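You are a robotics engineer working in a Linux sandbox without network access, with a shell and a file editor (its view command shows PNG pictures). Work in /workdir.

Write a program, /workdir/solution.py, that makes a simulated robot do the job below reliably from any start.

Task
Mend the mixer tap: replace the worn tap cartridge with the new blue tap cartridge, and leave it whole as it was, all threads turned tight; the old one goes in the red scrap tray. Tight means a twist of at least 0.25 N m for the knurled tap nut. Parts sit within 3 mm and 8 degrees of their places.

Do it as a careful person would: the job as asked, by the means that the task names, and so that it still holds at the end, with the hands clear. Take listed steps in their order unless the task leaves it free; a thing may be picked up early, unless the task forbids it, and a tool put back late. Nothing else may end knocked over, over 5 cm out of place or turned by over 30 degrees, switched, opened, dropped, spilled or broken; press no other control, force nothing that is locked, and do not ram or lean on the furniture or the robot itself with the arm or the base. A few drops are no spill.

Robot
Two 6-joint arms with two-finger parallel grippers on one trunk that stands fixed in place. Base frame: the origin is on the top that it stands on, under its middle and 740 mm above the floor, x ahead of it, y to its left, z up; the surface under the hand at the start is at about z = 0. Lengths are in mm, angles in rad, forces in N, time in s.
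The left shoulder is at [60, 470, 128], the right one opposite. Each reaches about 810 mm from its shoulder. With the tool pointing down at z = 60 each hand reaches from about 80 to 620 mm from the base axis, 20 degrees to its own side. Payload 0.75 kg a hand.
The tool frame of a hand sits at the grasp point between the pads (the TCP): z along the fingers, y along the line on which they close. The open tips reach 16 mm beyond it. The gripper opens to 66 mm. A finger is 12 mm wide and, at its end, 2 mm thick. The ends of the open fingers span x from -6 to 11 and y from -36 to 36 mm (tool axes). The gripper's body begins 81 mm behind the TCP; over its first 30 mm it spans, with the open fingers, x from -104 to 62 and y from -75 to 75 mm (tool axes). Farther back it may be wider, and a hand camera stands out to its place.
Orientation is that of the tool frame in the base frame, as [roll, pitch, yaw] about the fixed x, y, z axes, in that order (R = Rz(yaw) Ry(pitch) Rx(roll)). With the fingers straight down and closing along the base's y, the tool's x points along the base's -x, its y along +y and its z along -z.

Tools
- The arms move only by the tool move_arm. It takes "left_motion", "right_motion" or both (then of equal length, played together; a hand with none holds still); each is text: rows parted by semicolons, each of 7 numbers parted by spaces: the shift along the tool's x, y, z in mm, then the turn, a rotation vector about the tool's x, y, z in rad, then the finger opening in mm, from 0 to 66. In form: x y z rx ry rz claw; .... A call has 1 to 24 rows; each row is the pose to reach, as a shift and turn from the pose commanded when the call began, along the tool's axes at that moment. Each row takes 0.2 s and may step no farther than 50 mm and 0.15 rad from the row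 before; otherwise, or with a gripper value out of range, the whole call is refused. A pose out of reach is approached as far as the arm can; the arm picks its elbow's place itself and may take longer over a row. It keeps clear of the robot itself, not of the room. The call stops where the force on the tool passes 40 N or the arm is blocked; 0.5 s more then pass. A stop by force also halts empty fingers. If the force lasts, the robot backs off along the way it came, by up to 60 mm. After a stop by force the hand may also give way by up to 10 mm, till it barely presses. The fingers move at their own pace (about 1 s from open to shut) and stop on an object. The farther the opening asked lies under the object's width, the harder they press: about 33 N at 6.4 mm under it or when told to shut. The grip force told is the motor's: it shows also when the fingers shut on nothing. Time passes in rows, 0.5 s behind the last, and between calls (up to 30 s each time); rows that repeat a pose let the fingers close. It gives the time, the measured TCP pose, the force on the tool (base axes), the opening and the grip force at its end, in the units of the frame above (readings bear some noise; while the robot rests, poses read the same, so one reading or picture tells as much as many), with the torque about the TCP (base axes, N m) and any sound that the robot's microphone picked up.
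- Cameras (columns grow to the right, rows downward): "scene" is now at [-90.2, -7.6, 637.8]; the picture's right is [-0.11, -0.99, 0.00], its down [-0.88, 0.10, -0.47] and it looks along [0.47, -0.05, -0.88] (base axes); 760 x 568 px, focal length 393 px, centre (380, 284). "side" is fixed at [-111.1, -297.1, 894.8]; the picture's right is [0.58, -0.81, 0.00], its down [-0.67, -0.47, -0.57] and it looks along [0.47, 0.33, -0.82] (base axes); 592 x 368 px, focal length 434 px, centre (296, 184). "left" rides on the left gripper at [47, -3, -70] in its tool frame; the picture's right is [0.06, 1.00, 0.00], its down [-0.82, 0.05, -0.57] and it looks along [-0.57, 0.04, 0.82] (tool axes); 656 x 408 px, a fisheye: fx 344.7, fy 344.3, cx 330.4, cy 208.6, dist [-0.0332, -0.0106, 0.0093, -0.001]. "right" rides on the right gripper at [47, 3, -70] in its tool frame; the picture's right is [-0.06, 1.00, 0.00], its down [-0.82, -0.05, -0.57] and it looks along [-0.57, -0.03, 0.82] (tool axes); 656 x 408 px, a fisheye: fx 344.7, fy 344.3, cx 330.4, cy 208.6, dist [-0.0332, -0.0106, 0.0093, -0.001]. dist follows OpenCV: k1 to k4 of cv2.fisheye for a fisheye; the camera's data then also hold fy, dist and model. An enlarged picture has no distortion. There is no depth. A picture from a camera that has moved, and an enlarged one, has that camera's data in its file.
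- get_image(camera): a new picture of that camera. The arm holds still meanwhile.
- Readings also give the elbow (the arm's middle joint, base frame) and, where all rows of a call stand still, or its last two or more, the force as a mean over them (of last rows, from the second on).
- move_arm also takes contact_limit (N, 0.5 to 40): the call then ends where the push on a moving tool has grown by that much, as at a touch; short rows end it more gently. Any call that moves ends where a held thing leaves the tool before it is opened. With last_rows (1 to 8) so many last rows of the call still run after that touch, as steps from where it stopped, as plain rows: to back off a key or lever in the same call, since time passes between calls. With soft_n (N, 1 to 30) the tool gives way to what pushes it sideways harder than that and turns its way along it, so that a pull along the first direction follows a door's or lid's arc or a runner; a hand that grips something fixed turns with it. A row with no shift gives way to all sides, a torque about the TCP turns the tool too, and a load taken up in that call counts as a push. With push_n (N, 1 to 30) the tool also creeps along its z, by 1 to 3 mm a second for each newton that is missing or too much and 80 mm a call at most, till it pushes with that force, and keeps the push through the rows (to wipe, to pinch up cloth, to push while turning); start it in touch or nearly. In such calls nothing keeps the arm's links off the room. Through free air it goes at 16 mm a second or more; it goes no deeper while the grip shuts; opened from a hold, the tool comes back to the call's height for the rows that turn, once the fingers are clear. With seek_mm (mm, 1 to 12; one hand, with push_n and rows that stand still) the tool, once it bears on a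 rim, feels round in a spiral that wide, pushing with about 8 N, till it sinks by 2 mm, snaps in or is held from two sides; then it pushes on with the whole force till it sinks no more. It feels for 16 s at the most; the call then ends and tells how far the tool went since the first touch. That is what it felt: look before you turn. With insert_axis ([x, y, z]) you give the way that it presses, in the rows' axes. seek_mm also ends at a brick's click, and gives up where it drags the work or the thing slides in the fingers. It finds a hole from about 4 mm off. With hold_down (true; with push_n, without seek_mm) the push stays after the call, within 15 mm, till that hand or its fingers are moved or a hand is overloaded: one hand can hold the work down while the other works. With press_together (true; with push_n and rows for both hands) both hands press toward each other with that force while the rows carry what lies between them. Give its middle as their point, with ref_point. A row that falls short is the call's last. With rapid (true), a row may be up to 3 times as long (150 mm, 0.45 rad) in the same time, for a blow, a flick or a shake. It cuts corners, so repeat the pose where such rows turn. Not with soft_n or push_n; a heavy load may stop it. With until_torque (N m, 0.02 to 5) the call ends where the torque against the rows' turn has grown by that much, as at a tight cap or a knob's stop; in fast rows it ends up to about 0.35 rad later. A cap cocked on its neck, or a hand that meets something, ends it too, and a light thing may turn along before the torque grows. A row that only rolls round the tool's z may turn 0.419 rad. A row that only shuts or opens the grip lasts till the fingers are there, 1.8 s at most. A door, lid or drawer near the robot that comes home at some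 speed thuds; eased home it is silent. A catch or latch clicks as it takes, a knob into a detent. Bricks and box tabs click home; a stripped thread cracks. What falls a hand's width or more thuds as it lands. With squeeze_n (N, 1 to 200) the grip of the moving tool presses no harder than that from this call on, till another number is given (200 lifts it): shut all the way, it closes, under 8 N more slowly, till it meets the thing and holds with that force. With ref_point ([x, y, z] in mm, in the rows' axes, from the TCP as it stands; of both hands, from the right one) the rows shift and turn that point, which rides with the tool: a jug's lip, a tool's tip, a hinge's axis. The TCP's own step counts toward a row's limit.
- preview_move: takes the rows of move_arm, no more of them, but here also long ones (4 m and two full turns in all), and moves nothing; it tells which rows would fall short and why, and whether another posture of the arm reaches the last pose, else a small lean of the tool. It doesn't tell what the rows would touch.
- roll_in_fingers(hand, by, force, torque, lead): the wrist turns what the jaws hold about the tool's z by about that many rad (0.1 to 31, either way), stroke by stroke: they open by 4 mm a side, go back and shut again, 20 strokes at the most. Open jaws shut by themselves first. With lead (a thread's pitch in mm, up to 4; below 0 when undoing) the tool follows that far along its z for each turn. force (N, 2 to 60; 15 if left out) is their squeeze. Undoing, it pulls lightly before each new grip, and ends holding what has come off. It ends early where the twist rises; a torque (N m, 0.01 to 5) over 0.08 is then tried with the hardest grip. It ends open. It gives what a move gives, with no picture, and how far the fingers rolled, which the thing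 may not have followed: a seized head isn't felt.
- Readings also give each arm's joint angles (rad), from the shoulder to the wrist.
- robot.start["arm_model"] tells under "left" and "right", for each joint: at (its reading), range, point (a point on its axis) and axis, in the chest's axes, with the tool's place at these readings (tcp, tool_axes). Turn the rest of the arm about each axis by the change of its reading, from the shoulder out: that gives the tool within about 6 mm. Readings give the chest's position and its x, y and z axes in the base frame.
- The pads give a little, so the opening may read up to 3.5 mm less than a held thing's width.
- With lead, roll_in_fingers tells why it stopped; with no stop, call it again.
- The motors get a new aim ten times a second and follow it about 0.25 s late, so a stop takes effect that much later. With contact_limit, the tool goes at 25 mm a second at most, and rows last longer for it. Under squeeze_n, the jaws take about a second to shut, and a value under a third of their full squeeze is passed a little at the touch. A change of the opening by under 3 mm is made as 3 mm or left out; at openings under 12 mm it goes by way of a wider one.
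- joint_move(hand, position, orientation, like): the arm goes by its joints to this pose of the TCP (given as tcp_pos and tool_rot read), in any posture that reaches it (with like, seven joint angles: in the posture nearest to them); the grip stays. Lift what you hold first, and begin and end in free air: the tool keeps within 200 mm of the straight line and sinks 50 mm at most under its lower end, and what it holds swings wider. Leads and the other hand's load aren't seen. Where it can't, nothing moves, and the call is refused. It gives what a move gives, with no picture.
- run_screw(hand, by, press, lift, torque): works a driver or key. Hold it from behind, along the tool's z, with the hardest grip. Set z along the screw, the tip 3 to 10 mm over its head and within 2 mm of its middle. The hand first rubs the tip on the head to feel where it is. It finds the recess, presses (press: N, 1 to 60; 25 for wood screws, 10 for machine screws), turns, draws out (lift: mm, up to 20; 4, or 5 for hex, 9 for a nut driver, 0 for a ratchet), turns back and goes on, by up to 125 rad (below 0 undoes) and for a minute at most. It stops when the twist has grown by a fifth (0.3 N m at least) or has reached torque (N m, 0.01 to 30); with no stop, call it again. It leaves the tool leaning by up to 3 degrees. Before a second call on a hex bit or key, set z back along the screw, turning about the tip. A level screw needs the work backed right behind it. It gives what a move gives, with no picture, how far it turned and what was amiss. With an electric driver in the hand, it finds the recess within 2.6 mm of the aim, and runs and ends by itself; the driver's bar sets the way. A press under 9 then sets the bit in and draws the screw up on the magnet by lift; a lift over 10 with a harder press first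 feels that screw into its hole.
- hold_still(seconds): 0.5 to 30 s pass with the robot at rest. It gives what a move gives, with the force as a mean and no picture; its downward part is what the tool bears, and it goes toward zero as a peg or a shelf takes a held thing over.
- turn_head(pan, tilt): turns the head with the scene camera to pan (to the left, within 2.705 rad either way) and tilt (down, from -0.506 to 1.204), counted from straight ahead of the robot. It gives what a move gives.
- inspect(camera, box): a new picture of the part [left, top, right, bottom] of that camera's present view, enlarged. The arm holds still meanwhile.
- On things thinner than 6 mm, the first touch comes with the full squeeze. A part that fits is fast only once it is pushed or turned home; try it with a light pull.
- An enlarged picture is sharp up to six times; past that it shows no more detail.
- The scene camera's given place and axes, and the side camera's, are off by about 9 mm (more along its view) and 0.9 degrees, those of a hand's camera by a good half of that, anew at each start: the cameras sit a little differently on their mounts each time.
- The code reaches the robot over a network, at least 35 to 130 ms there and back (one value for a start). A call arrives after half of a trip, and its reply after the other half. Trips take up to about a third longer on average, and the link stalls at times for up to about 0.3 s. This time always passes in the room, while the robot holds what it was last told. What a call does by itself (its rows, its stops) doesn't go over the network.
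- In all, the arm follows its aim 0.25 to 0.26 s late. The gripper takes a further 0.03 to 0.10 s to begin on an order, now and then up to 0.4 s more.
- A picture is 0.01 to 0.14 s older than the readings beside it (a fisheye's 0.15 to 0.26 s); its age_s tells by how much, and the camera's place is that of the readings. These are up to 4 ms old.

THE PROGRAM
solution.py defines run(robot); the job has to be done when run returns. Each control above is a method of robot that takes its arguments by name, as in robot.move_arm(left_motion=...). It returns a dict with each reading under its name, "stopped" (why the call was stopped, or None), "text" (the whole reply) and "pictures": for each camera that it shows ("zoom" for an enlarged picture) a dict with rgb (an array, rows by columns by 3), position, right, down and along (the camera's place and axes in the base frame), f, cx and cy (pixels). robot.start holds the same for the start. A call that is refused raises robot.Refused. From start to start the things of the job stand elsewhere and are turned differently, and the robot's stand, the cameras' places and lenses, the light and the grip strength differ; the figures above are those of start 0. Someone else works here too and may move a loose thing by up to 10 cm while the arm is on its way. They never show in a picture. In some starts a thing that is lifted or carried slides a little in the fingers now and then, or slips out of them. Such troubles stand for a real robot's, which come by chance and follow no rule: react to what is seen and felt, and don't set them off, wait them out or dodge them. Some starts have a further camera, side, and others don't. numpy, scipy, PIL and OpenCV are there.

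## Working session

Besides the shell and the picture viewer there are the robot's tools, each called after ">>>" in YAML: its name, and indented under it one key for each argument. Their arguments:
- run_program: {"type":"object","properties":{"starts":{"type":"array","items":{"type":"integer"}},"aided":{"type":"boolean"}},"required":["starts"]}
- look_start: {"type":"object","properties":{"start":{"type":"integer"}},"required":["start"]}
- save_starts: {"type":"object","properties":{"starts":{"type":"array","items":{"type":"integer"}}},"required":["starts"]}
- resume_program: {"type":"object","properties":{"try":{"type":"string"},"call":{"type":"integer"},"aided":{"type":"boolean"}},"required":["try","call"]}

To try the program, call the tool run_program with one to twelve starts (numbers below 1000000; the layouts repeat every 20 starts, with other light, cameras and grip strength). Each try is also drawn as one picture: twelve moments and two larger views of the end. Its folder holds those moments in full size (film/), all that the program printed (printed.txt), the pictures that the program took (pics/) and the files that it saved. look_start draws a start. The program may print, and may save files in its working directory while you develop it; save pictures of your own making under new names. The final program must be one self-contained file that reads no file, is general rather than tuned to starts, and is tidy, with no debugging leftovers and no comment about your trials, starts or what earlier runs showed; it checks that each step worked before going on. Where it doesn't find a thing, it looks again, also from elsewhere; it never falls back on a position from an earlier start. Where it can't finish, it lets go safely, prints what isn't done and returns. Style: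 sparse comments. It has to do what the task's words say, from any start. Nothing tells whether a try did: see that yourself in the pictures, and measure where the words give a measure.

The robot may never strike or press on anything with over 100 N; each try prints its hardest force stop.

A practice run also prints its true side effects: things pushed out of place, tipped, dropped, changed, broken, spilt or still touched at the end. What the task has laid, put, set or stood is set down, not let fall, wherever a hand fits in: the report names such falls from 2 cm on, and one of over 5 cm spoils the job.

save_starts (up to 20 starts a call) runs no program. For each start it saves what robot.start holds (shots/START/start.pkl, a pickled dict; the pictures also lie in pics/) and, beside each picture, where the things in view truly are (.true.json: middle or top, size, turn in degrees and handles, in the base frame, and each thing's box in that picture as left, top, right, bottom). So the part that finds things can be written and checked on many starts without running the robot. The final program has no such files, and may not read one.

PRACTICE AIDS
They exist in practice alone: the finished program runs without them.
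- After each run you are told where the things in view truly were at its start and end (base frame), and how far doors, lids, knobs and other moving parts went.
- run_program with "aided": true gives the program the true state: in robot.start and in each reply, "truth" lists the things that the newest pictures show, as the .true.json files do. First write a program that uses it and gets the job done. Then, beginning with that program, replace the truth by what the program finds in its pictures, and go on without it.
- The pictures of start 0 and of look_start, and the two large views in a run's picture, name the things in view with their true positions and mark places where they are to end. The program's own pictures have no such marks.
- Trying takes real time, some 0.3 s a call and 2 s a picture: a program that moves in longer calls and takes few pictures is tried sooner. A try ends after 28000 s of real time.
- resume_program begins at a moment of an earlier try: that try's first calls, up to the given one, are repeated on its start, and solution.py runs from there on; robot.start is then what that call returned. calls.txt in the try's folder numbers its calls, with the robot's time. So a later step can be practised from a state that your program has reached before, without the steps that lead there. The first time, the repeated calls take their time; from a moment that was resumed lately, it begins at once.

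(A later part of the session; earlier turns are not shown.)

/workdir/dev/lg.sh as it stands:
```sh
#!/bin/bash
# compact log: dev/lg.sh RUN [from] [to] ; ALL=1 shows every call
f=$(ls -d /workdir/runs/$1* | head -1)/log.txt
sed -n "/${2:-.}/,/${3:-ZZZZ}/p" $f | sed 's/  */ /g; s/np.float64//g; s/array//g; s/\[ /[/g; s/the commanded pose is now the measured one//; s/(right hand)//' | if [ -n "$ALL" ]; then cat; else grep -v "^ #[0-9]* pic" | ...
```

```bash
cd /workdir && W=230 dev/lg.sh 010
```

```text
tap candidates [(np.float32(0.0), ([291.09, -107.09]), (-0.2995964314181547)), (np.float32(1.0), ([276.16, -101.12]), (89.77715582291601)), (np.float32(0.0), ([291.09, -107.09]), (179.70040461134622)), (np.float32(1.0), ([276.16, 
 search blue cartridge [250.0 -251.9 -1.5 | -1.7 0.7 133.1] [0.51 0.67 0.67 0.65 0.75 0.75 0.55 0.71 0.55 0.54 0.51 0.66] TRUE c=251 -253 40 foot=0 yaw=132 tilt=0
 sight jump [-8.95 6.44 -1.46] tool [-24.4 3.7 283.3 | -4.5 -0.9 2.4]
TAKE OFF lever
 sight jump [-0.66 -1.96 -0.25] tool [1.1 -1.2 219.5 | 0.0 -0.3 0.1]
 sight jump [-0.05 0.12 0.5 ] tool [1.9 0.6 191.8 | 0.2 0.2 0.2]
 #23 t=23.2 r 7 [0. 0. -27. -0. -0. -0. 0.] p=[302.2, -111.6, 209.9] w=31.2 g=28.6 F=[-2.7, -1.8, -3.9] T=[0.15, -0.14, 0.0] heard: pop
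 sight jump [0.21 -0.53 -0.17] tool [2.6 0.2 208.9 | -0.1 -0.1 -0.4]
 in hand lever [3.5 -1.1 0.4 | -2.0 2.5 -0.3] 0.56 at [4.1 -0.9 192.3 | -2.1 2.4 -0.7] TRUE c=-34 1 206 foot=196 yaw=0 tilt=0
 spot [152. -88. 0.] 59.150390625 140.8889636153352
 #33 t=33.9 r 1 [-8.71 -0.41 -3.7 -0.01 -0.01 0.02 0. ] p=[154.5, -92.9, 19.3] w=31.2 g=27.7 F=[-0.6, -4.8, -2.1] T=[0.13, -0.15, -0.01] stopped in row 1 : the arm was blocked (hand on something outside); 
 down [142.7 -89.4 -0.3 | 0.4 0.6 0.7] TRUE c=105 -88 15 foot=1 yaw=2 tilt=4
TAKE OFF dome
 sight jump [0.17 0.22 0.03] tool [3.4 0.7 208.1 | -0.3 0.4 0.1]
 sight jump [-0.83 0.12 0.05] tool [1.6 -0.5 156.0 | -0.1 -0.2 0.3]
 sight jump [0.7 0.27 -0.51] tool [8.1 1.5 244.3 | -0.1 -0.3 -1.2]
 in hand dome [0.1 -0.1 0.0 | 0.2 0.1 0.0] 0.71 at [6.3 1.6 196.3 | 0.2 -0.2 -1.2] TRUE c=6 1 227 foot=197 yaw=-1 tilt=0
 spot [156. -192. 0.] 66.36279296875 159.9324539411989
 down [156.6 -192.1 -0.4 | -0.2 0.0 -0.4] TRUE c=154 -189 31 foot=0 yaw=1 tilt=0
TAKE OFF ring
 sight jump [-0.22 0.05 0.4 ] tool [3.4 0.3 208.6 | 0.0 0.4 -0.1]
 sight jump [-0.24 -0.42 -0.03] tool [1.8 -0.1 170.1 | -0.2 -0.3 0.1]
 sight jump [0.04 0.27 -0.23] tool [3.8 0.9 207.3 | 0.3 0.3 -0.4]
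 in hand ring [0.9 -0.1 -0.4 | -0.1 0.0 -0.0] 0.8 at [2.6 0.8 189.9 | 0.3 0.3 -0.4] TRUE c=2 1 195 foot=190 yaw=-1 tilt=0
 spot [176. 0. 0.] 59.187591552734375 199.2212822962642
 down [175.7 -0.1 3.9 | 0.0 -0.0 -0.5] TRUE c=177 2 5 foot=0 yaw=0 tilt=1
TAKE OFF nut
 sight jump [0.6 0.16 0.41] tool [2.3 0.1 213.8 | -0.3 0.2 -0.0]
 sight jump [-1. -0.37 -0.01] tool [0.4 -0.4 145.4 | -0.1 -0.1 0.2]
 pulled 14.19526442880425 [-0.9 -1.6 -2.3]
 sight jump [0.46 -0.05 -0.29] tool [4.5 0.7 209.5 | 0.4 0.4 -0.6]
 in hand nut [0.2 -0.2 4.9 | -1.2 -0.6 0.0] 0.75 at [4.1 0.4 194.4 | -0.9 -0.2 -0.6] TRUE c=3 0 208 foot=195 yaw=-63 tilt=1
 spot [272. 36. 0.] 67.82936819269167 218.61479227278403
 down [271.7 35.9 0.5 | -0.1 -0.2 -0.2] TRUE c=274 36 14 foot=0 yaw=-62 tilt=1
TAKE OFF worn
 sight jump [0.74 0.43 0.26] tool [3.3 1.0 213.0 | -0.0 0.2 -0.1]
 sight jump [-0.96 -0.34 -0.1 ] tool [1.2 -1.3 179.8 | 0.1 -0.2 0.3]
 sight jump [0.03 0.2 -0.21] tool [4.4 0.6 213.6 | 0.0 0.1 -0.5]
 in hand worn cartridge [0.6 0.0 0.6 | -0.5 -0.1 -0.1] 0.66 at [2.5 0.5 142.2 | -0.5 0.0 -0.6] TRUE c=0 0 182 foot=142 yaw=0 tilt=0
 spot [132. 76. 0.] 52.788231722798514 324.9637546726177
 #153 t=189.7 r 16 [163.33 180.52 130.14 0. 0.01 -0.01 0. ] p=[170.0, 56.9, 194.1] w=7.0 g=28.5 F=[-1.2, -3.8, -0.7] T=[0.1, -0.08, -0.01] right hand out of reach, approached as far as the arm can: row 10 (row 10: the arm is stret
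 down [132.7 79.9 0.6 | -0.1 -0.7 -0.3] TRUE c=133 83 40 foot=0 yaw=0 tilt=0
 on table worn cartridge [150.3 80.2 -1.8 | -3.6 1.7 -5.0] 0.68 TRUE c=135 87 40 foot=0 yaw=-3 tilt=0
 on table worn cartridge [147.7 81.2 -2.0 | -3.4 2.0 -6.1] 0.68 TRUE c=135 87 40 foot=0 yaw=-3 tilt=0
 on table worn cartridge [146.0 82.5 -2.5 | -3.5 1.8 -5.8] 0.68 TRUE c=135 87 40 foot=0 yaw=-3 tilt=0
 in hand worn cartridge [0.6 0.0 -4.3 | -0.2 0.0 -0.1] 0.65 at [-146.8 189.2 21.5 | -3.7 1.9 -5.6] TRUE c=-158 195 64 foot=24 yaw=-3 tilt=1
Traceback (most recent call last):
 File "solution.py", line 1049, in run
 spy.job.mend()
 ~~~~~~~~~~~~^^
 File "solution.py", line 976, in mend
 self.scrap()
 ~~~~~~~~~~^^
 File "solution.py", line 943, in scrap
 tray = blobs(self.scene(), "red", 10, 9000, 40000)[0]
 ~~~~~~~~~~~~~~~~~~~~~~~~~~~~~~~~~~~~~~~~~~~^^^
IndexError: list index out of range
```

```bash
cd /workdir && ls && wc -l src/*.py dev/* && cat src/a_geom.py src/b_view.py
```

```text
__pycache__
dev
pics
runs
shots
solution.py
src
start0
       70 src/a_geom.py
      226 src/b_view.py
      150 src/c_arm.py
      130 src/d_shape.py
       27 src/e_parts.py
       48 src/f_scene.py
      332 src/g_job.py
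        3 dev/XX.pkl
       49 dev/base0.py
        5 dev/build.sh
       22 dev/e1.py
       22 dev/e2.py
       27 dev/e3.py
       30 dev/e4.py
       29 dev/e5.py
       26 dev/e6.py
       29 dev/e7.py
       48 dev/exp.py
       25 dev/fitboard0.py
        4 dev/lg.sh
       77 dev/lib.py
      169 dev/lib0.py
       12 dev/main.py
       17 dev/mont.py
    63102 dev/obs1.pkl
  1274939 dev/obs2.pkl
       56 dev/spy.py
       34 dev/t1.py
       15 dev/t10.py
       24 dev/t11.py
        7 dev/t12.py
       15 dev/t13.py
       18 dev/t14.py
       14 dev/t15.py
        4 dev/t16.py
       16 dev/t17.py
        4 dev/t18.py
        9 dev/t19.py
       47 dev/t2.py
       15 dev/t3.py
       63 dev/t4.py
       49 dev/t5.py
       20 dev/t6.py
       21 dev/t7.py
       56 dev/t8.py
       29 dev/t9.py
    44386 dev/views.pkl
      120 dev/vis0.py
  1384640 total
"""Mend the mixer tap: strip it, swap the cartridge, build it up again."""
import cv2
import numpy as np
from scipy.optimize import least_squares
from scipy.spatial.transform import Rotation

inv = np.linalg.inv
norm = np.linalg.norm
DOWN = np.diag([-1.0, 1.0, -1.0])
UP = np.array([0.0, 0.0, 1.0])


class Trouble(Exception):
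    pass


# ---------------------------------------------------------------- geometry

def turn(vector):
    return Rotation.from_rotvec(vector).as_matrix()


def rotvec(R):
    return Rotation.from_matrix(R).as_rotvec()


def pose(R=np.eye(3), p=(0, 0, 0)):
    T = np.eye(4)
    T[:3, :3], T[:3, 3] = R, p
    return T


def shift(x=0.0, y=0.0, z=0.0):
    return pose(p=(x, y, z))


def nudge(v):
    return pose(turn(v[3:6]), v[:3])


def upright(p, yaw=0.0):
    return pose(turn(yaw * UP), p)


def downward(p, yaw=0.0):
    return pose(turn(yaw * UP) @ DOWN, p)


def apply(T, points):
    return np.asarray(points, float) @ T[:3, :3].T + T[:3, 3]


def gap(A, B):
    """Shift and turn from pose A to pose B, in the outer frame's axes."""
    return np.r_[B[:3, 3] - A[:3, 3], rotvec(B[:3, :3] @ A[:3, :3].T)]


def blend(A, B, t):
    d = gap(A, B) * t
    return pose(turn(d[3:]) @ A[:3, :3], A[:3, 3] + d[:3])


def wrap(a):
    return (a + np.pi) % (2 * np.pi) - np.pi


def unit(v):
    return v / norm(v, axis=-1, keepdims=True)


# ---------------------------------------------------------------- pictures

COLOURS = {"mat": ((-0.09, 0.055), (-0.06, 0.1)), "red": ((0.41, 2), (-0.25, 0.15)), "blue": ((-1, 0.07), (-2, -0.2)),
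           "brass": ((0.08, 0.38), (0.24, 2)), "wood": ((0.16, 0.38), (-0.02, 0.22)), "grey": ((0.055, 0.17), (-0.18, -0.01))}


class View:
    """An undistorted picture; T is the camera's pose in the frame one works in."""

    def __init__(self, picture):
        self.rgb = picture["rgb"].astype(np.float32)
        self.f = picture["f"]
        self.c = np.array([picture["cx"], picture["cy"]]) - 0.5
        u, _, vt = np.linalg.svd(np.array([picture[k] for k in ("right", "down", "along")], float).T)
        self.T = pose(u @ vt, picture["position"])
        self.h, self.w = self.rgb.shape[:2]
        self.log = np.log(cv2.GaussianBlur(self.rgb, (0, 0), 0.6) + 14)
        r, g, b = np.moveaxis(cv2.GaussianBlur(self.rgb, (0, 0), 0.8) + 6, -1, 0)
        red, yellow = (r - g) / (r + g), (g - b) / (g + b)
        mat = (red < -0.045) & (yellow > -0.01) & (yellow < 0.22) & (g > 35)
        self.light = g
        self.red = red - np.median(np.r_[red[mat], [-0.11] * 999])
        self.yellow = yellow - np.median(np.r_[yellow[mat], [0.09] * 999])

    def mask(self, colour):
        """Colours are told by their difference from the green mat's."""
        (a, b), (c, d) = COLOURS[colour]
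        return ((self.red > a) & (self.red < b) & (self.yellow > c) & (self.yellow < d)).astype(np.float32)

    def pix(self, q):
        return self.f * q[..., :2] / np.maximum(q[..., 2:], 1.0) + self.c

    def project(self, points, T=None):
        return self.pix(apply(inv(self.T if T is None else T), points))

    def on_plane(self, uv, z):
        uv = np.asarray(uv, float)
        d = np.concatenate([(uv - self.c) / self.f, np.ones(uv.shape[:-1] + (1,))], -1) @ self.T[:3, :3].T
        return self.T[:3, 3] + d * (z - self.T[2, 3]) / d[..., 2:]

    def shows(self, uv, margin=2):
        return (uv > margin).all(-1) & (uv < np.array([self.w, self.h]) - 1 - margin).all(-1)

    def normals(self, T, points, along, outward):
        uv = self.project(points, T)
        d = self.project(points + 0.2 * along, T) - uv
        n = unit(np.stack([d[:, 1], -d[:, 0]], 1))
        flip = ((self.project(points + 0.2 * outward, T) - uv) * n).sum(1) < 0
        return uv, np.where(flip[:, None], -n, n)


def sample(image, uv):
    grid = uv.reshape(-1, uv.shape[-2], 2).astype(np.float32)
    parts = [cv2.remap(image, grid[i:i + 30000], None, cv2.INTER_LINEAR, borderMode=cv2.BORDER_REPLICATE)
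             for i in range(0, len(grid), 30000)]
    return np.concatenate(parts).reshape(uv.shape[:-1] + image.shape[2:])


def profiles(image, uv, n, steps):
    """Values along each normal, averaged over a strip three pixels wide."""
    side = np.stack([-n[:, 1], n[:, 0]], 1)[:, None]
    line = uv[:, None] + steps[..., None] * n[:, None]
    return sum(sample(image, line + j * side) for j in (-1, 0, 1)) / 3


def edge_middle(image, uv, n):
    """Moves points that lie near a step edge onto it, to a fraction of a pixel."""
    d = profiles(image, uv, n, np.arange(-3, 3.1, 0.5))
    a, b = d[:, :2].mean(1, keepdims=True), d[:, -2:].mean(1, keepdims=True)
    part = (d - b) / np.where(abs(a - b) < 1e-3, 1e-3, a - b)
    return uv + np.clip(part[:, 2:-2].sum(1) * 0.5 - 2.25, -2, 2)[:, None] * n


def solve(residuals, size=6, soft=0.3):
    scale = np.array([1, 1, 1, 0.005, 0.005, 0.005])[:size]
    return least_squares(residuals, np.zeros(size), loss="soft_l1", f_scale=soft, x_scale=scale, max_nfev=30)


# ---------------------------------------------------------------- camera mount

def finger_outline(width):
    """Points, directions and outer sides of the open fingers' edges, in the tool frame."""
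    points, along, outward = [], [], []
    for side in (-1, 1):
        far = np.array([-1.55, side * width / 2, 16])
        near = far + [10.2, side * 0.68, 0]
        for start, d, n, t in ((far, [1, 0, 0], [0, 0, 1], np.linspace(1.5, 8.7, 10)),
                               (far, [-0.167, 0, -1], [-1, -side, 0], np.linspace(2, 28, 20)),
                               (near, [0.249, side * 0.284, -1], [0, 0, 1], np.linspace(1.5, 14, 12))):
            points += list(start + t[:, None] * d)
            along += [d] * len(t)
            outward += [n] * len(t)
    return np.array(points), np.array(along, float), np.array(outward, float)


def fit_mount(view, given, width):
    """The hand camera's true pose in the tool frame, from the fingers in its picture."""
    P, D, N = finger_outline(width)
    grey = np.log(view.light + 4)
    soft = cv2.GaussianBlur(grey, (0, 0), 2)
    _, n = view.normals(given, P, D, N)
    a = np.arange(-11, 11.1, 0.7)
    grid = np.stack(np.meshgrid(a, a, np.arange(-13, 13.1, 1.3)), -1).reshape(-1, 1, 3)
    uv = view.pix(apply(inv(given), P) - grid)
    score = np.clip(sample(soft, uv + 3 * n) - sample(soft, uv - 3 * n), -0.3, 0.3) * view.shows(uv)
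    X = given @ pose(p=grid[score.mean(1).argmax(), 0])
    for reach in (8, 4, 2):
        uv, n = view.normals(X, P, D, N)
        steps = np.arange(-reach - 1, reach + 1.1, 0.5)
        values = profiles(grey, uv, n, steps)
        rise = values[:, 4:] - values[:, :-4]
        seen = edge_middle(view.rgb[..., 1].copy(), uv + steps[2:-2][rise.argmax(1), None] * n, n)
        ok = (rise.max(1) > 0.12) & view.shows(seen, 4)

        def residuals(x):
            moved = X @ nudge(x)
            return np.r_[((view.project(P, moved) - seen) * n).sum(1)[ok], gap(given, moved)[3:] / 0.004]

        fit = solve(residuals)
        X = X @ nudge(fit.x)
    return X if (abs(fit.fun[:-3]) < 0.8).sum() > 0.75 * len(P) else None


# ---------------------------------------------------------------- the tap's board

BOARD = np.array([70.0, 75.0, 18.0])
SPOUT = np.array([-124.0, 16.0, 85.4])
SCREWS = np.array([[x, y, 18.6] for x in (-58, 58) for y in (-63, 63)])


def board_outline(eye, count):
    points, outward = [], []
    for k in (0, 1):
        for side in (-1, 1):
            p, n = np.zeros((count, 3)), np.zeros((count, 3))
            p[:, k], n[:, k] = side * BOARD[k], side
            p[:, 1 - k] = np.linspace(-0.94, 0.94, count) * BOARD[1 - k]
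            p[:, 2] = -0.8 if side * eye[k] > BOARD[k] else BOARD[2] - 1
            points.append(p)
            outward.append(n)
    return np.vstack(points), np.cross(np.vstack(outward), UP), np.vstack(outward)


def search_board(view, T, span):
    P, _, N = board_outline(T[:3, 3], 16)
    wood, green = (cv2.GaussianBlur(view.mask(colour), (0, 0), 2.5) for colour in ("wood", "mat"))
    lean = np.radians(np.arange(-span, span + 0.1, 0.8))
    spin = np.radians(np.arange(-0.8 * span, 0.8 * span + 0.1, 1.6))
    turns = turn(np.stack(np.meshgrid(lean, lean, spin), -1).reshape(-1, 3)) @ T[:3, :3]
    best = (-1.0, T)
    for dz in np.linspace(-1.5, 1.5, 5) * span:
        eye = T[:3, 3] + dz * UP
        inner, outer = (view.pix((P + s * N - eye) @ turns) for s in (-4, 4))
        score = (sample(wood, inner) * sample(green, outer) * view.shows(outer)).mean(1)
        if score.max() > best[0]:
            best = (score.max(), pose(turns[score.argmax()], eye))
    return best[1]


def find_screws(view, T):
    a = np.arange(-8, 8.01, 0.25)
    grid = np.stack(np.meshgrid(a, a, [0.0]), -1)[:, :, 0]
    r = norm(grid, axis=-1)
    points, seen = [], []
    for screw in SCREWS:
        uv = view.project(screw + grid, T)
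        colour = sample(view.rgb, uv) + 6
        warm = (colour[..., 0] - colour[..., 2]) / (colour[..., 0] + colour[..., 2])
        ring, core = warm[(r > 6.5) & (r < 8)], np.median(warm[r < 1.5])
        if view.shows(uv).all() and ring.std() < 0.03 and np.median(ring) - core > 0.1:
            weight = np.clip(2 * (np.median(ring) - warm) / (np.median(ring) - core) - 0.5, 0, 1) * (r < 6.5)
            points.append(screw)
            seen.append(view.project(screw + (grid * weight[..., None]).sum((0, 1)) / weight.sum(), T))
    return np.reshape(points, (-1, 3)), np.reshape(seen, (-1, 2))


def find_spout(view, T):
    """The spout's two long edges: their points, normals and places in the picture."""
    x = np.linspace(-118, -32, 30)
    P = np.array([[a, side * SPOUT[1], SPOUT[2]] for side in (-1, 1) for a in x])
    uv, n = view.normals(T, P, np.array([1.0, 0, 0]), P * [0, 1, 0])
    steps = np.arange(11, -9.1, -0.5)
    v = profiles(view.log, uv, n, steps)
    change = norm(v[:, 2:] - v[:, :-2], axis=-1)
    peak = (change[:, 1:-1] > 0.12) & (change[:, 1:-1] > change[:, 2:])
    i, k = np.arange(len(P)), peak.argmax(1)
    a, b, c = (change[i, k + j] for j in range(3))
    at = steps[2:-2][k] - 0.25 * np.clip((c - a) / np.maximum(2 * b - a - c, 1e-6), -1, 1)
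    ok = peak.any(1) & (abs(at) < 7.5) & view.shows(uv, 4) & (sample(view.red, uv + 10 * n) < 0.37)
    ok = np.tile(ok[:30] & ok[30:] & (abs(at[:30] + at[30:]) < 3.5), 2)
    return P[ok], n[ok], (uv + at[:, None] * n)[ok]


def fit_board(view, guess, span, spout):
    """The camera's pose in the tap's frame and its information matrix, or None."""
    T = search_board(view, guess, span)
    contrast = view.rgb[..., 0] - view.rgb[..., 1]
    for reach in (12, 6, 3, 2):
        P, D, N = board_outline(T[:3, 3], 40)
        uv, n = view.normals(T, P, D, N)
        steps = np.arange(-reach - 3, reach + 3.1, 0.5)
        v = profiles(view.red, uv, n, steps)
        fall = (v[:, 4:-8] - v[:, 8:-4]) * ((v[:, :-12] > 0.14) & (v[:, :-12] < 0.37) & (v[:, 12:] < 0.06))
        seen = edge_middle(contrast, uv + steps[6:-6][fall.argmax(1), None] * n, n)
        ok = (fall.max(1) > 0.05) & view.shows(seen, 5)
        if ok.sum() < 40:
            return None
        screws, spots = find_screws(view, T) if reach < 4 else (SCREWS[:0], seen[:0])
        Q, m, marks = find_spout(view, T)
        weight = 0.5 * (spout and reach < 4 and abs(T[1, 3]) < 14 and len(Q) > 12)

        def residuals(x):
            moved = T @ nudge(x)
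            wide = np.reshape(((view.project(Q, moved) - marks) * m).sum(1), (2, -1))
            return np.r_[((view.project(P, moved) - seen) * n).sum(1)[ok], weight * (wide[0] - wide[1]),
                         2 * (view.project(screws, moved) - spots).ravel(), gap(guess, moved)[:3] / 200]

        fit = solve(residuals)
        T = T @ nudge(fit.x)
    good = abs(fit.fun[:ok.sum()]) < 0.5
    sides = np.bincount(np.flatnonzero(ok)[good] // 40, minlength=4)
    if good.sum() < 55 or good.mean() < 0.75 or np.sort(sides)[1] < 8:
        return None
    return T, fit.jac.T @ fit.jac / 0.4 ** 2
```

```bash
cd /workdir && cat src/c_arm.py src/d_shape.py
```

```text
# ---------------------------------------------------------------- the arm

class Arm:
    """One arm. T is its tool's true pose: the reading, corrected by what its camera has seen."""

    JOINTS = (0, 1, 3, 4, 5, 6)

    def __init__(self, robot, side):
        self.robot, self.side = robot, side
        self.model = robot.start["arm_model"][side]
        self.chest = pose(np.array(robot.start["chest axes"], float).T, robot.start["chest position"])
        self.shoulder = apply(self.chest, self.model["point"][1])
        self.mount = None
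        self.sightings = []
        self.errors = np.zeros(10)
        self.note(robot.start)
        self.claw = min(66.0, round(self.width))

    def note(self, reply):
        get = lambda name: reply[f"{self.side}_{name}"]
        self.reply = reply
        self.read = pose(Rotation.from_euler("xyz", get("tool_rot")).as_matrix(), get("tcp_pos"))
        self.q = np.array(get("joint angles"), float)
        self.force, self.torque = np.array(get("wrist_force")), np.array(get("wrist_torque"))
        self.width, self.grip = get("grip_width"), get("grip_force")
        self.T = self.corrected(self.read, self.axes(self.q), self.errors)
        return reply

    def axes(self, q):
        T, out = self.chest, []
        for i in self.JOINTS:
            axis, point = unit(np.array(self.model["axis"][i], float)), np.array(self.model["point"][i], float)
            out.append((apply(T, point), T[:3, :3] @ axis))
            R = turn(axis * (q[i] - self.model["at"][i]))
            T = T @ pose(R, point - R @ point)
        return out

    @staticmethod
    def corrected(read, axes, errors):
        E = upright(errors[6:9], errors[9])
        for (point, axis), angle in zip(axes, errors):
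            R = turn(axis * angle)
            E = E @ pose(R, point - R @ point)
        return E @ read

    def learn(self, camera, information):
        """Refits the joints' offsets to the camera poses seen so far; the newest counts most."""
        self.sightings = self.sightings[-7:] + [(self.read, self.axes(self.q), camera, np.linalg.cholesky(information).T)]
        prior = np.array([0.03] * 6 + [10, 10, 4, 0.02])
        drift = np.array([1.5] * 3 + [0.006] * 3)

        def residuals(errors):
            out = [errors / prior]
            for age, (read, axes, seen, root) in enumerate(self.sightings[::-1]):
                E = inv(seen) @ self.corrected(read, axes, errors) @ self.mount
                e = np.r_[E[:3, 3], rotvec(E[:3, :3])]
                out.append(e / drift / 2 if age else root @ e)
            return np.concatenate(out)

        self.errors = least_squares(residuals, self.errors, x_scale=prior, max_nfev=8).x
        self.note(self.reply)

    def play(self, rows, **options):
        text = "; ".join(" ".join(f"{v:.4f}" for v in row) for row in rows)
        return self.note(self.robot.move_arm(**{f"{self.side}_motion": text}, **options))

    def row(self, E):
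        return [*E[:3, 3], *rotvec(E[:3, :3]), self.claw]

    def wrist(self, T):
        """Roughly the last joint's angle with the tool at T."""
        x, y = T[:2, 3] - self.shoulder[:2]
        return wrap(np.arctan2(y, x) - np.arctan2(-T[0, 1], T[1, 1]))

    def glide(self, *targets, step=30.0, rest=0, **options):
        """Through the poses in straight lines, easing in and out. False if stopped on the way."""
        corners = [self.T]
        for T in targets:
            before = corners[-1]
            angle = self.q[6] if len(corners) == 1 else self.wrist(before)
            if abs(self.wrist(T) - angle) > 2.0:
                middle = (before[:3, 3] + T[:3, 3]) / 2
                corners.append(downward(middle, self.wrist(downward(middle)) - (self.wrist(T) + angle) / 2))
            corners.append(T)
        legs = [max(norm(d[:3]) / step, norm(d[3:]) / 0.13, 1e-6) for d in map(gap, corners, corners[1:])]
        ends = np.r_[0, np.cumsum(legs)]
        ramp = [0.35, 0.7] if ends[-1] > 2.5 else []
        paces = np.array(ramp + [1.0] * int(np.ceil(ends[-1] - 2 * sum(ramp))) + ramp[::-1])
        path = []
        for s in np.cumsum(paces) / paces.sum() * ends[-1]:
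            k = min(np.searchsorted(ends, s) - 1, len(legs) - 1)
            path.append(blend(corners[k], corners[k + 1], (s - ends[k]) / legs[k]))
        path += path[-1:] * rest
        start = self.T
        while path:
            count = len(path) if len(path) <= 23 else 18
            part, path = path[:count], path[count:]
            reply = self.play([self.row(inv(start) @ T) for T in part], **options)
            start = part[-1]
            if reply["stopped"] or "out of reach" in reply["text"]:
                return False
        return True

    def roll(self, angle, pace=0.4, **options):
        """Turns the wrist alone; positive is clockwise as seen from above."""
        count = int(np.ceil(abs(angle) / pace))
        return self.play([[0, 0, 0, 0, 0, angle * (i + 1) / count, self.claw] for i in range(count)], **options)

    def settle(self, target, within=0.8, tries=5):
        """Corrects by the readings until the tool rests at the target."""
        for _ in range(tries):
            d = gap(self.T, target)
            if norm(d[:3] * [1, 1, 0.4]) < within and norm(d[3:]) < 0.012 * within:
                return True
            if not self.glide(blend(self.T, target, 1.0 if norm(d[:3]) > 6 else 0.8), step=15):
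                return False
        return False

    def descend(self, target, within=0.7):
        """Down in shrinking steps, so that the joints' friction keeps its sense while the aim is corrected."""
        for left in (14, 7, 3, 1):
            if left + 1.5 < apply(inv(self.T), target[:3, 3])[2] and not self.glide(target @ shift(z=-left), step=12):
                return False
        for _ in range(5):
            E = inv(self.T) @ target
            if norm(E[:2, 3]) < within and abs(E[2, 3]) < 2 and norm(rotvec(E[:3, :3])) < 0.015 * within:
                break
            if not self.glide(target):
                return False
        return True

    def pause(self):
        self.play([self.row(np.eye(4))])

    def fingers(self, opening, rest=0, **options):
        self.claw = opening
        return self.play([[0] * 6 + [opening]] * (1 + rest), **options)

    def picture(self, box):
        view = View(self.robot.inspect(camera=self.side, box=box)["pictures"]["zoom"])
        if self.mount is not None:
            view.T = self.T @ self.mount
        return view

    def calibrate(self):
        view = self.picture([170, 80, 490, 280])
        self.mount = fit_mount(view, inv(self.read) @ view.T, self.width)
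        return self.mount is not None


# ---------------------------------------------------------------- the parts' shapes

class Shape:
    """A turned profile of (radius, z) corners, and bars between two ends of (x, half width, low z, high z)."""

    def __init__(self, profile=(), bars=(), dots=()):
        self.profile = np.reshape(profile, (-1, 2)).astype(float)
        self.bars = np.reshape(bars, (-1, 2, 4)).astype(float)
        self.solid = np.zeros((900, 400), np.uint8)
        if len(profile):
            cv2.fillPoly(self.solid, [np.round(self.profile * 10).astype(np.int32)], 1)
            self.solid = cv2.erode(self.solid, np.ones((3, 3)), borderType=cv2.BORDER_REFLECT)
            self.solid[:2] = 0
        lines = []
        for r, *middle in [(r, 0, 0, z) for r, z in self.profile if r > 0] + list(dots):
            a = np.linspace(0, 2 * np.pi, int(3 * r + 12), endpoint=False)
            radial = np.stack([np.cos(a), np.sin(a), 0 * a], 1)
            lines.append(np.c_[r * radial + middle, np.cross(UP, radial)])
        for bar in self.bars:
            a, b = np.array([[[x, w, low], [x, w, high], [x, -w, high], [x, -w, low]] for x, w, low, high in bar])
            for k in range(4):
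                lines += [self.line(a[k], b[k]), self.line(a[k - 1], a[k]), self.line(b[k - 1], b[k])]
        self.lines = np.vstack(lines)

    @staticmethod
    def line(a, b):
        count = max(1, int(norm(b - a) / 1.5))
        t = (np.arange(count)[:, None] + 0.5) / count
        return np.c_[a + t * (b - a), np.tile(unit(b - a), (count, 1))]

    def contains(self, points):
        r, z = np.hypot(points[..., 0], points[..., 1]), points[..., 2]
        out = self.solid[np.clip(z * 10 + 0.5, 0, 899).astype(int), np.clip(r * 10 + 0.5, 0, 399).astype(int)] > 0
        for a, b in self.bars:
            t = (points[..., 0] - a[0]) / (b[0] - a[0])
            w, low, high = (a[k] + t * (b[k] - a[k]) for k in (1, 2, 3))
            out |= (abs(t - 0.5) < 0.499) & (abs(points[..., 1]) < w - 0.05) & (z > low + 0.05) & (z < high - 0.05)
        return out

    def edges(self, eye):
        """Points and directions of the edges and outlines that show from the eye."""
        lines = [self.lines]
        for (r, z), (r2, z2) in zip(self.profile, self.profile[1:]):
            if 0 < r == r2 < norm(eye[:2]) and z2 > z + 3:
                for side in (-1, 1):
                    p = turn(side * np.arccos(r / norm(eye[:2])) * UP) @ (r * unit(eye * [1, 1, 0]))
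                    lines.append(self.line(p + z * UP, p + z2 * UP))
        lines = np.vstack(lines)
        rays = lines[:, None, :3] + unit(eye - lines[:, None, :3]) * np.arange(0.4, 100, 0.8)[:, None]
        lines = lines[~self.contains(rays).any(1)]
        return lines[:, :3], lines[:, 3:]


def crossings(view, T, P, D):
    uv = view.pix(apply(T, P))
    d = view.pix(apply(T, P + 0.2 * D)) - uv
    return uv, np.stack([d[:, 1], -d[:, 0]], 1) / np.maximum(norm(d, axis=1, keepdims=True), 1e-6)


def slope(image, uv, n, step):
    return norm(sample(image, uv + step * n) - sample(image, uv - step * n), axis=-1)


def best_guess(view, shape, guesses, blur):
    """Of poses that differ little, the one whose edges fall best on the picture's."""
    guesses = inv(view.T) @ np.array(guesses)
    P, D = shape.edges(inv(guesses[len(guesses) // 2])[:3, 3])
    P, D = P[::1 + len(P) // 150], D[::1 + len(P) // 150]
    moved = lambda points: view.pix(points @ guesses[:, :3, :3].transpose(0, 2, 1) + guesses[:, None, :3, 3])
    uv = moved(P)
    n = unit((moved(P + 0.2 * D) - uv)[..., ::-1] * [1, -1] + 1e-9)
    image = cv2.GaussianBlur(view.log, (0, 0), blur)
    across, along = slope(image, uv, n, blur), slope(image, uv, n[..., ::-1] * [1, -1], blur)
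    score = (np.minimum(across, 0.3) - np.minimum(along, 0.3)) * view.shows(uv)
    return view.T @ guesses[score.mean(1).argmax()]


def fit_shape(view, shape, guess, prior, spread, reaches=(5, 3, 2, 1.5)):
    """Refines a pose on the picture's edges. spread: how far it may differ from the prior, in its own axes."""
    X = guess
    for reach in reaches:
        T = inv(view.T) @ X
        P, D = shape.edges(inv(T)[:3, 3])
        uv, n = crossings(view, T, P, D)
        steps = np.arange(-reach - 1.5, reach + 1.6, 0.5)
        v = profiles(view.log, uv, n, steps)
        rise = norm(v[:, 4:] - v[:, :-4], axis=-1)
        before, here, after = rise[:, :-2], rise[:, 1:-1], rise[:, 2:]
        merit = (here >= before) * (here > after) * np.minimum(here, 0.4) * np.exp(-(steps[3:-3] / reach) ** 2)
        i, k = np.arange(len(P)), merit.argmax(1)
        part = (after - before)[i, k] / np.maximum(2 * here - before - after, 1e-6)[i, k]
        seen = uv + (steps[3:-3][k] + 0.25 * np.clip(part, -1, 1))[:, None] * n
        shown = view.shows(uv, 5)
        ok = shown & (merit[i, k] > 0) & (here[i, k] > 0.09)

        def residuals(x):
            E = inv(prior) @ X @ nudge(x)
            return np.r_[((view.pix(apply(T @ nudge(x), P)) - seen) * n).sum(1)[ok],
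                         np.r_[E[:3, 3], rotvec(E[:3, :3])] / spread]

        fit = solve(residuals, soft=0.5)
        X = X @ nudge(fit.x)
    fit_shape.last = (P[ok], seen[ok], n[ok], fit.fun[:-6])
    return X, (abs(fit.fun[:-6]) < 0.8).sum() / max(shown.sum(), 40)


def around(T, centre, span, step):
    """Poses on a grid about T, turned about a point of its own."""
    ranges = [np.linspace(-a, a, 2 * int(round(a / b)) + 1) * (a >= b / 2) for a, b in zip(span, step)]
    grid = np.stack(np.meshgrid(*ranges), -1).reshape(-1, 6)
    E = np.tile(np.eye(4), (len(grid), 1, 1))
    E[:, :3, :3] = turn(grid[:, 3:])
    E[:, :3, 3] = grid[:, :3] + centre - E[:, :3, :3] @ centre
    return T @ E


def fit_part(view, part, guess, span, spread):
    """The part's pose within span of the guess and how well it fits, from 0 to 1."""
    X, span = guess, np.array(span, float)
    scale = view.f / norm(apply(guess, part.middle) - view.T[:3, 3])
    for size in (3.5, 1.2):
        step = size * np.array([1, 1, 1, *[1 / part.size] * 3])
        X = best_guess(view, part.shape, around(X, part.middle, span, step), max(1.0, 0.45 * size * scale))
        span = np.minimum(span, step)
    X, quality = fit_shape(view, part.shape, X, guess, np.array(spread, float))
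    outline = cv2.convexHull(view.project(apply(X, part.shape.lines[:, :3])).clip(-2000, 2000).astype(np.int32))
    inside = cv2.fillConvexPoly(np.zeros((view.h, view.w), np.uint8), outline, 1) > 0
    return X, quality * (inside.any() and view.mask(part.colour)[inside].mean() > 0.15)
```

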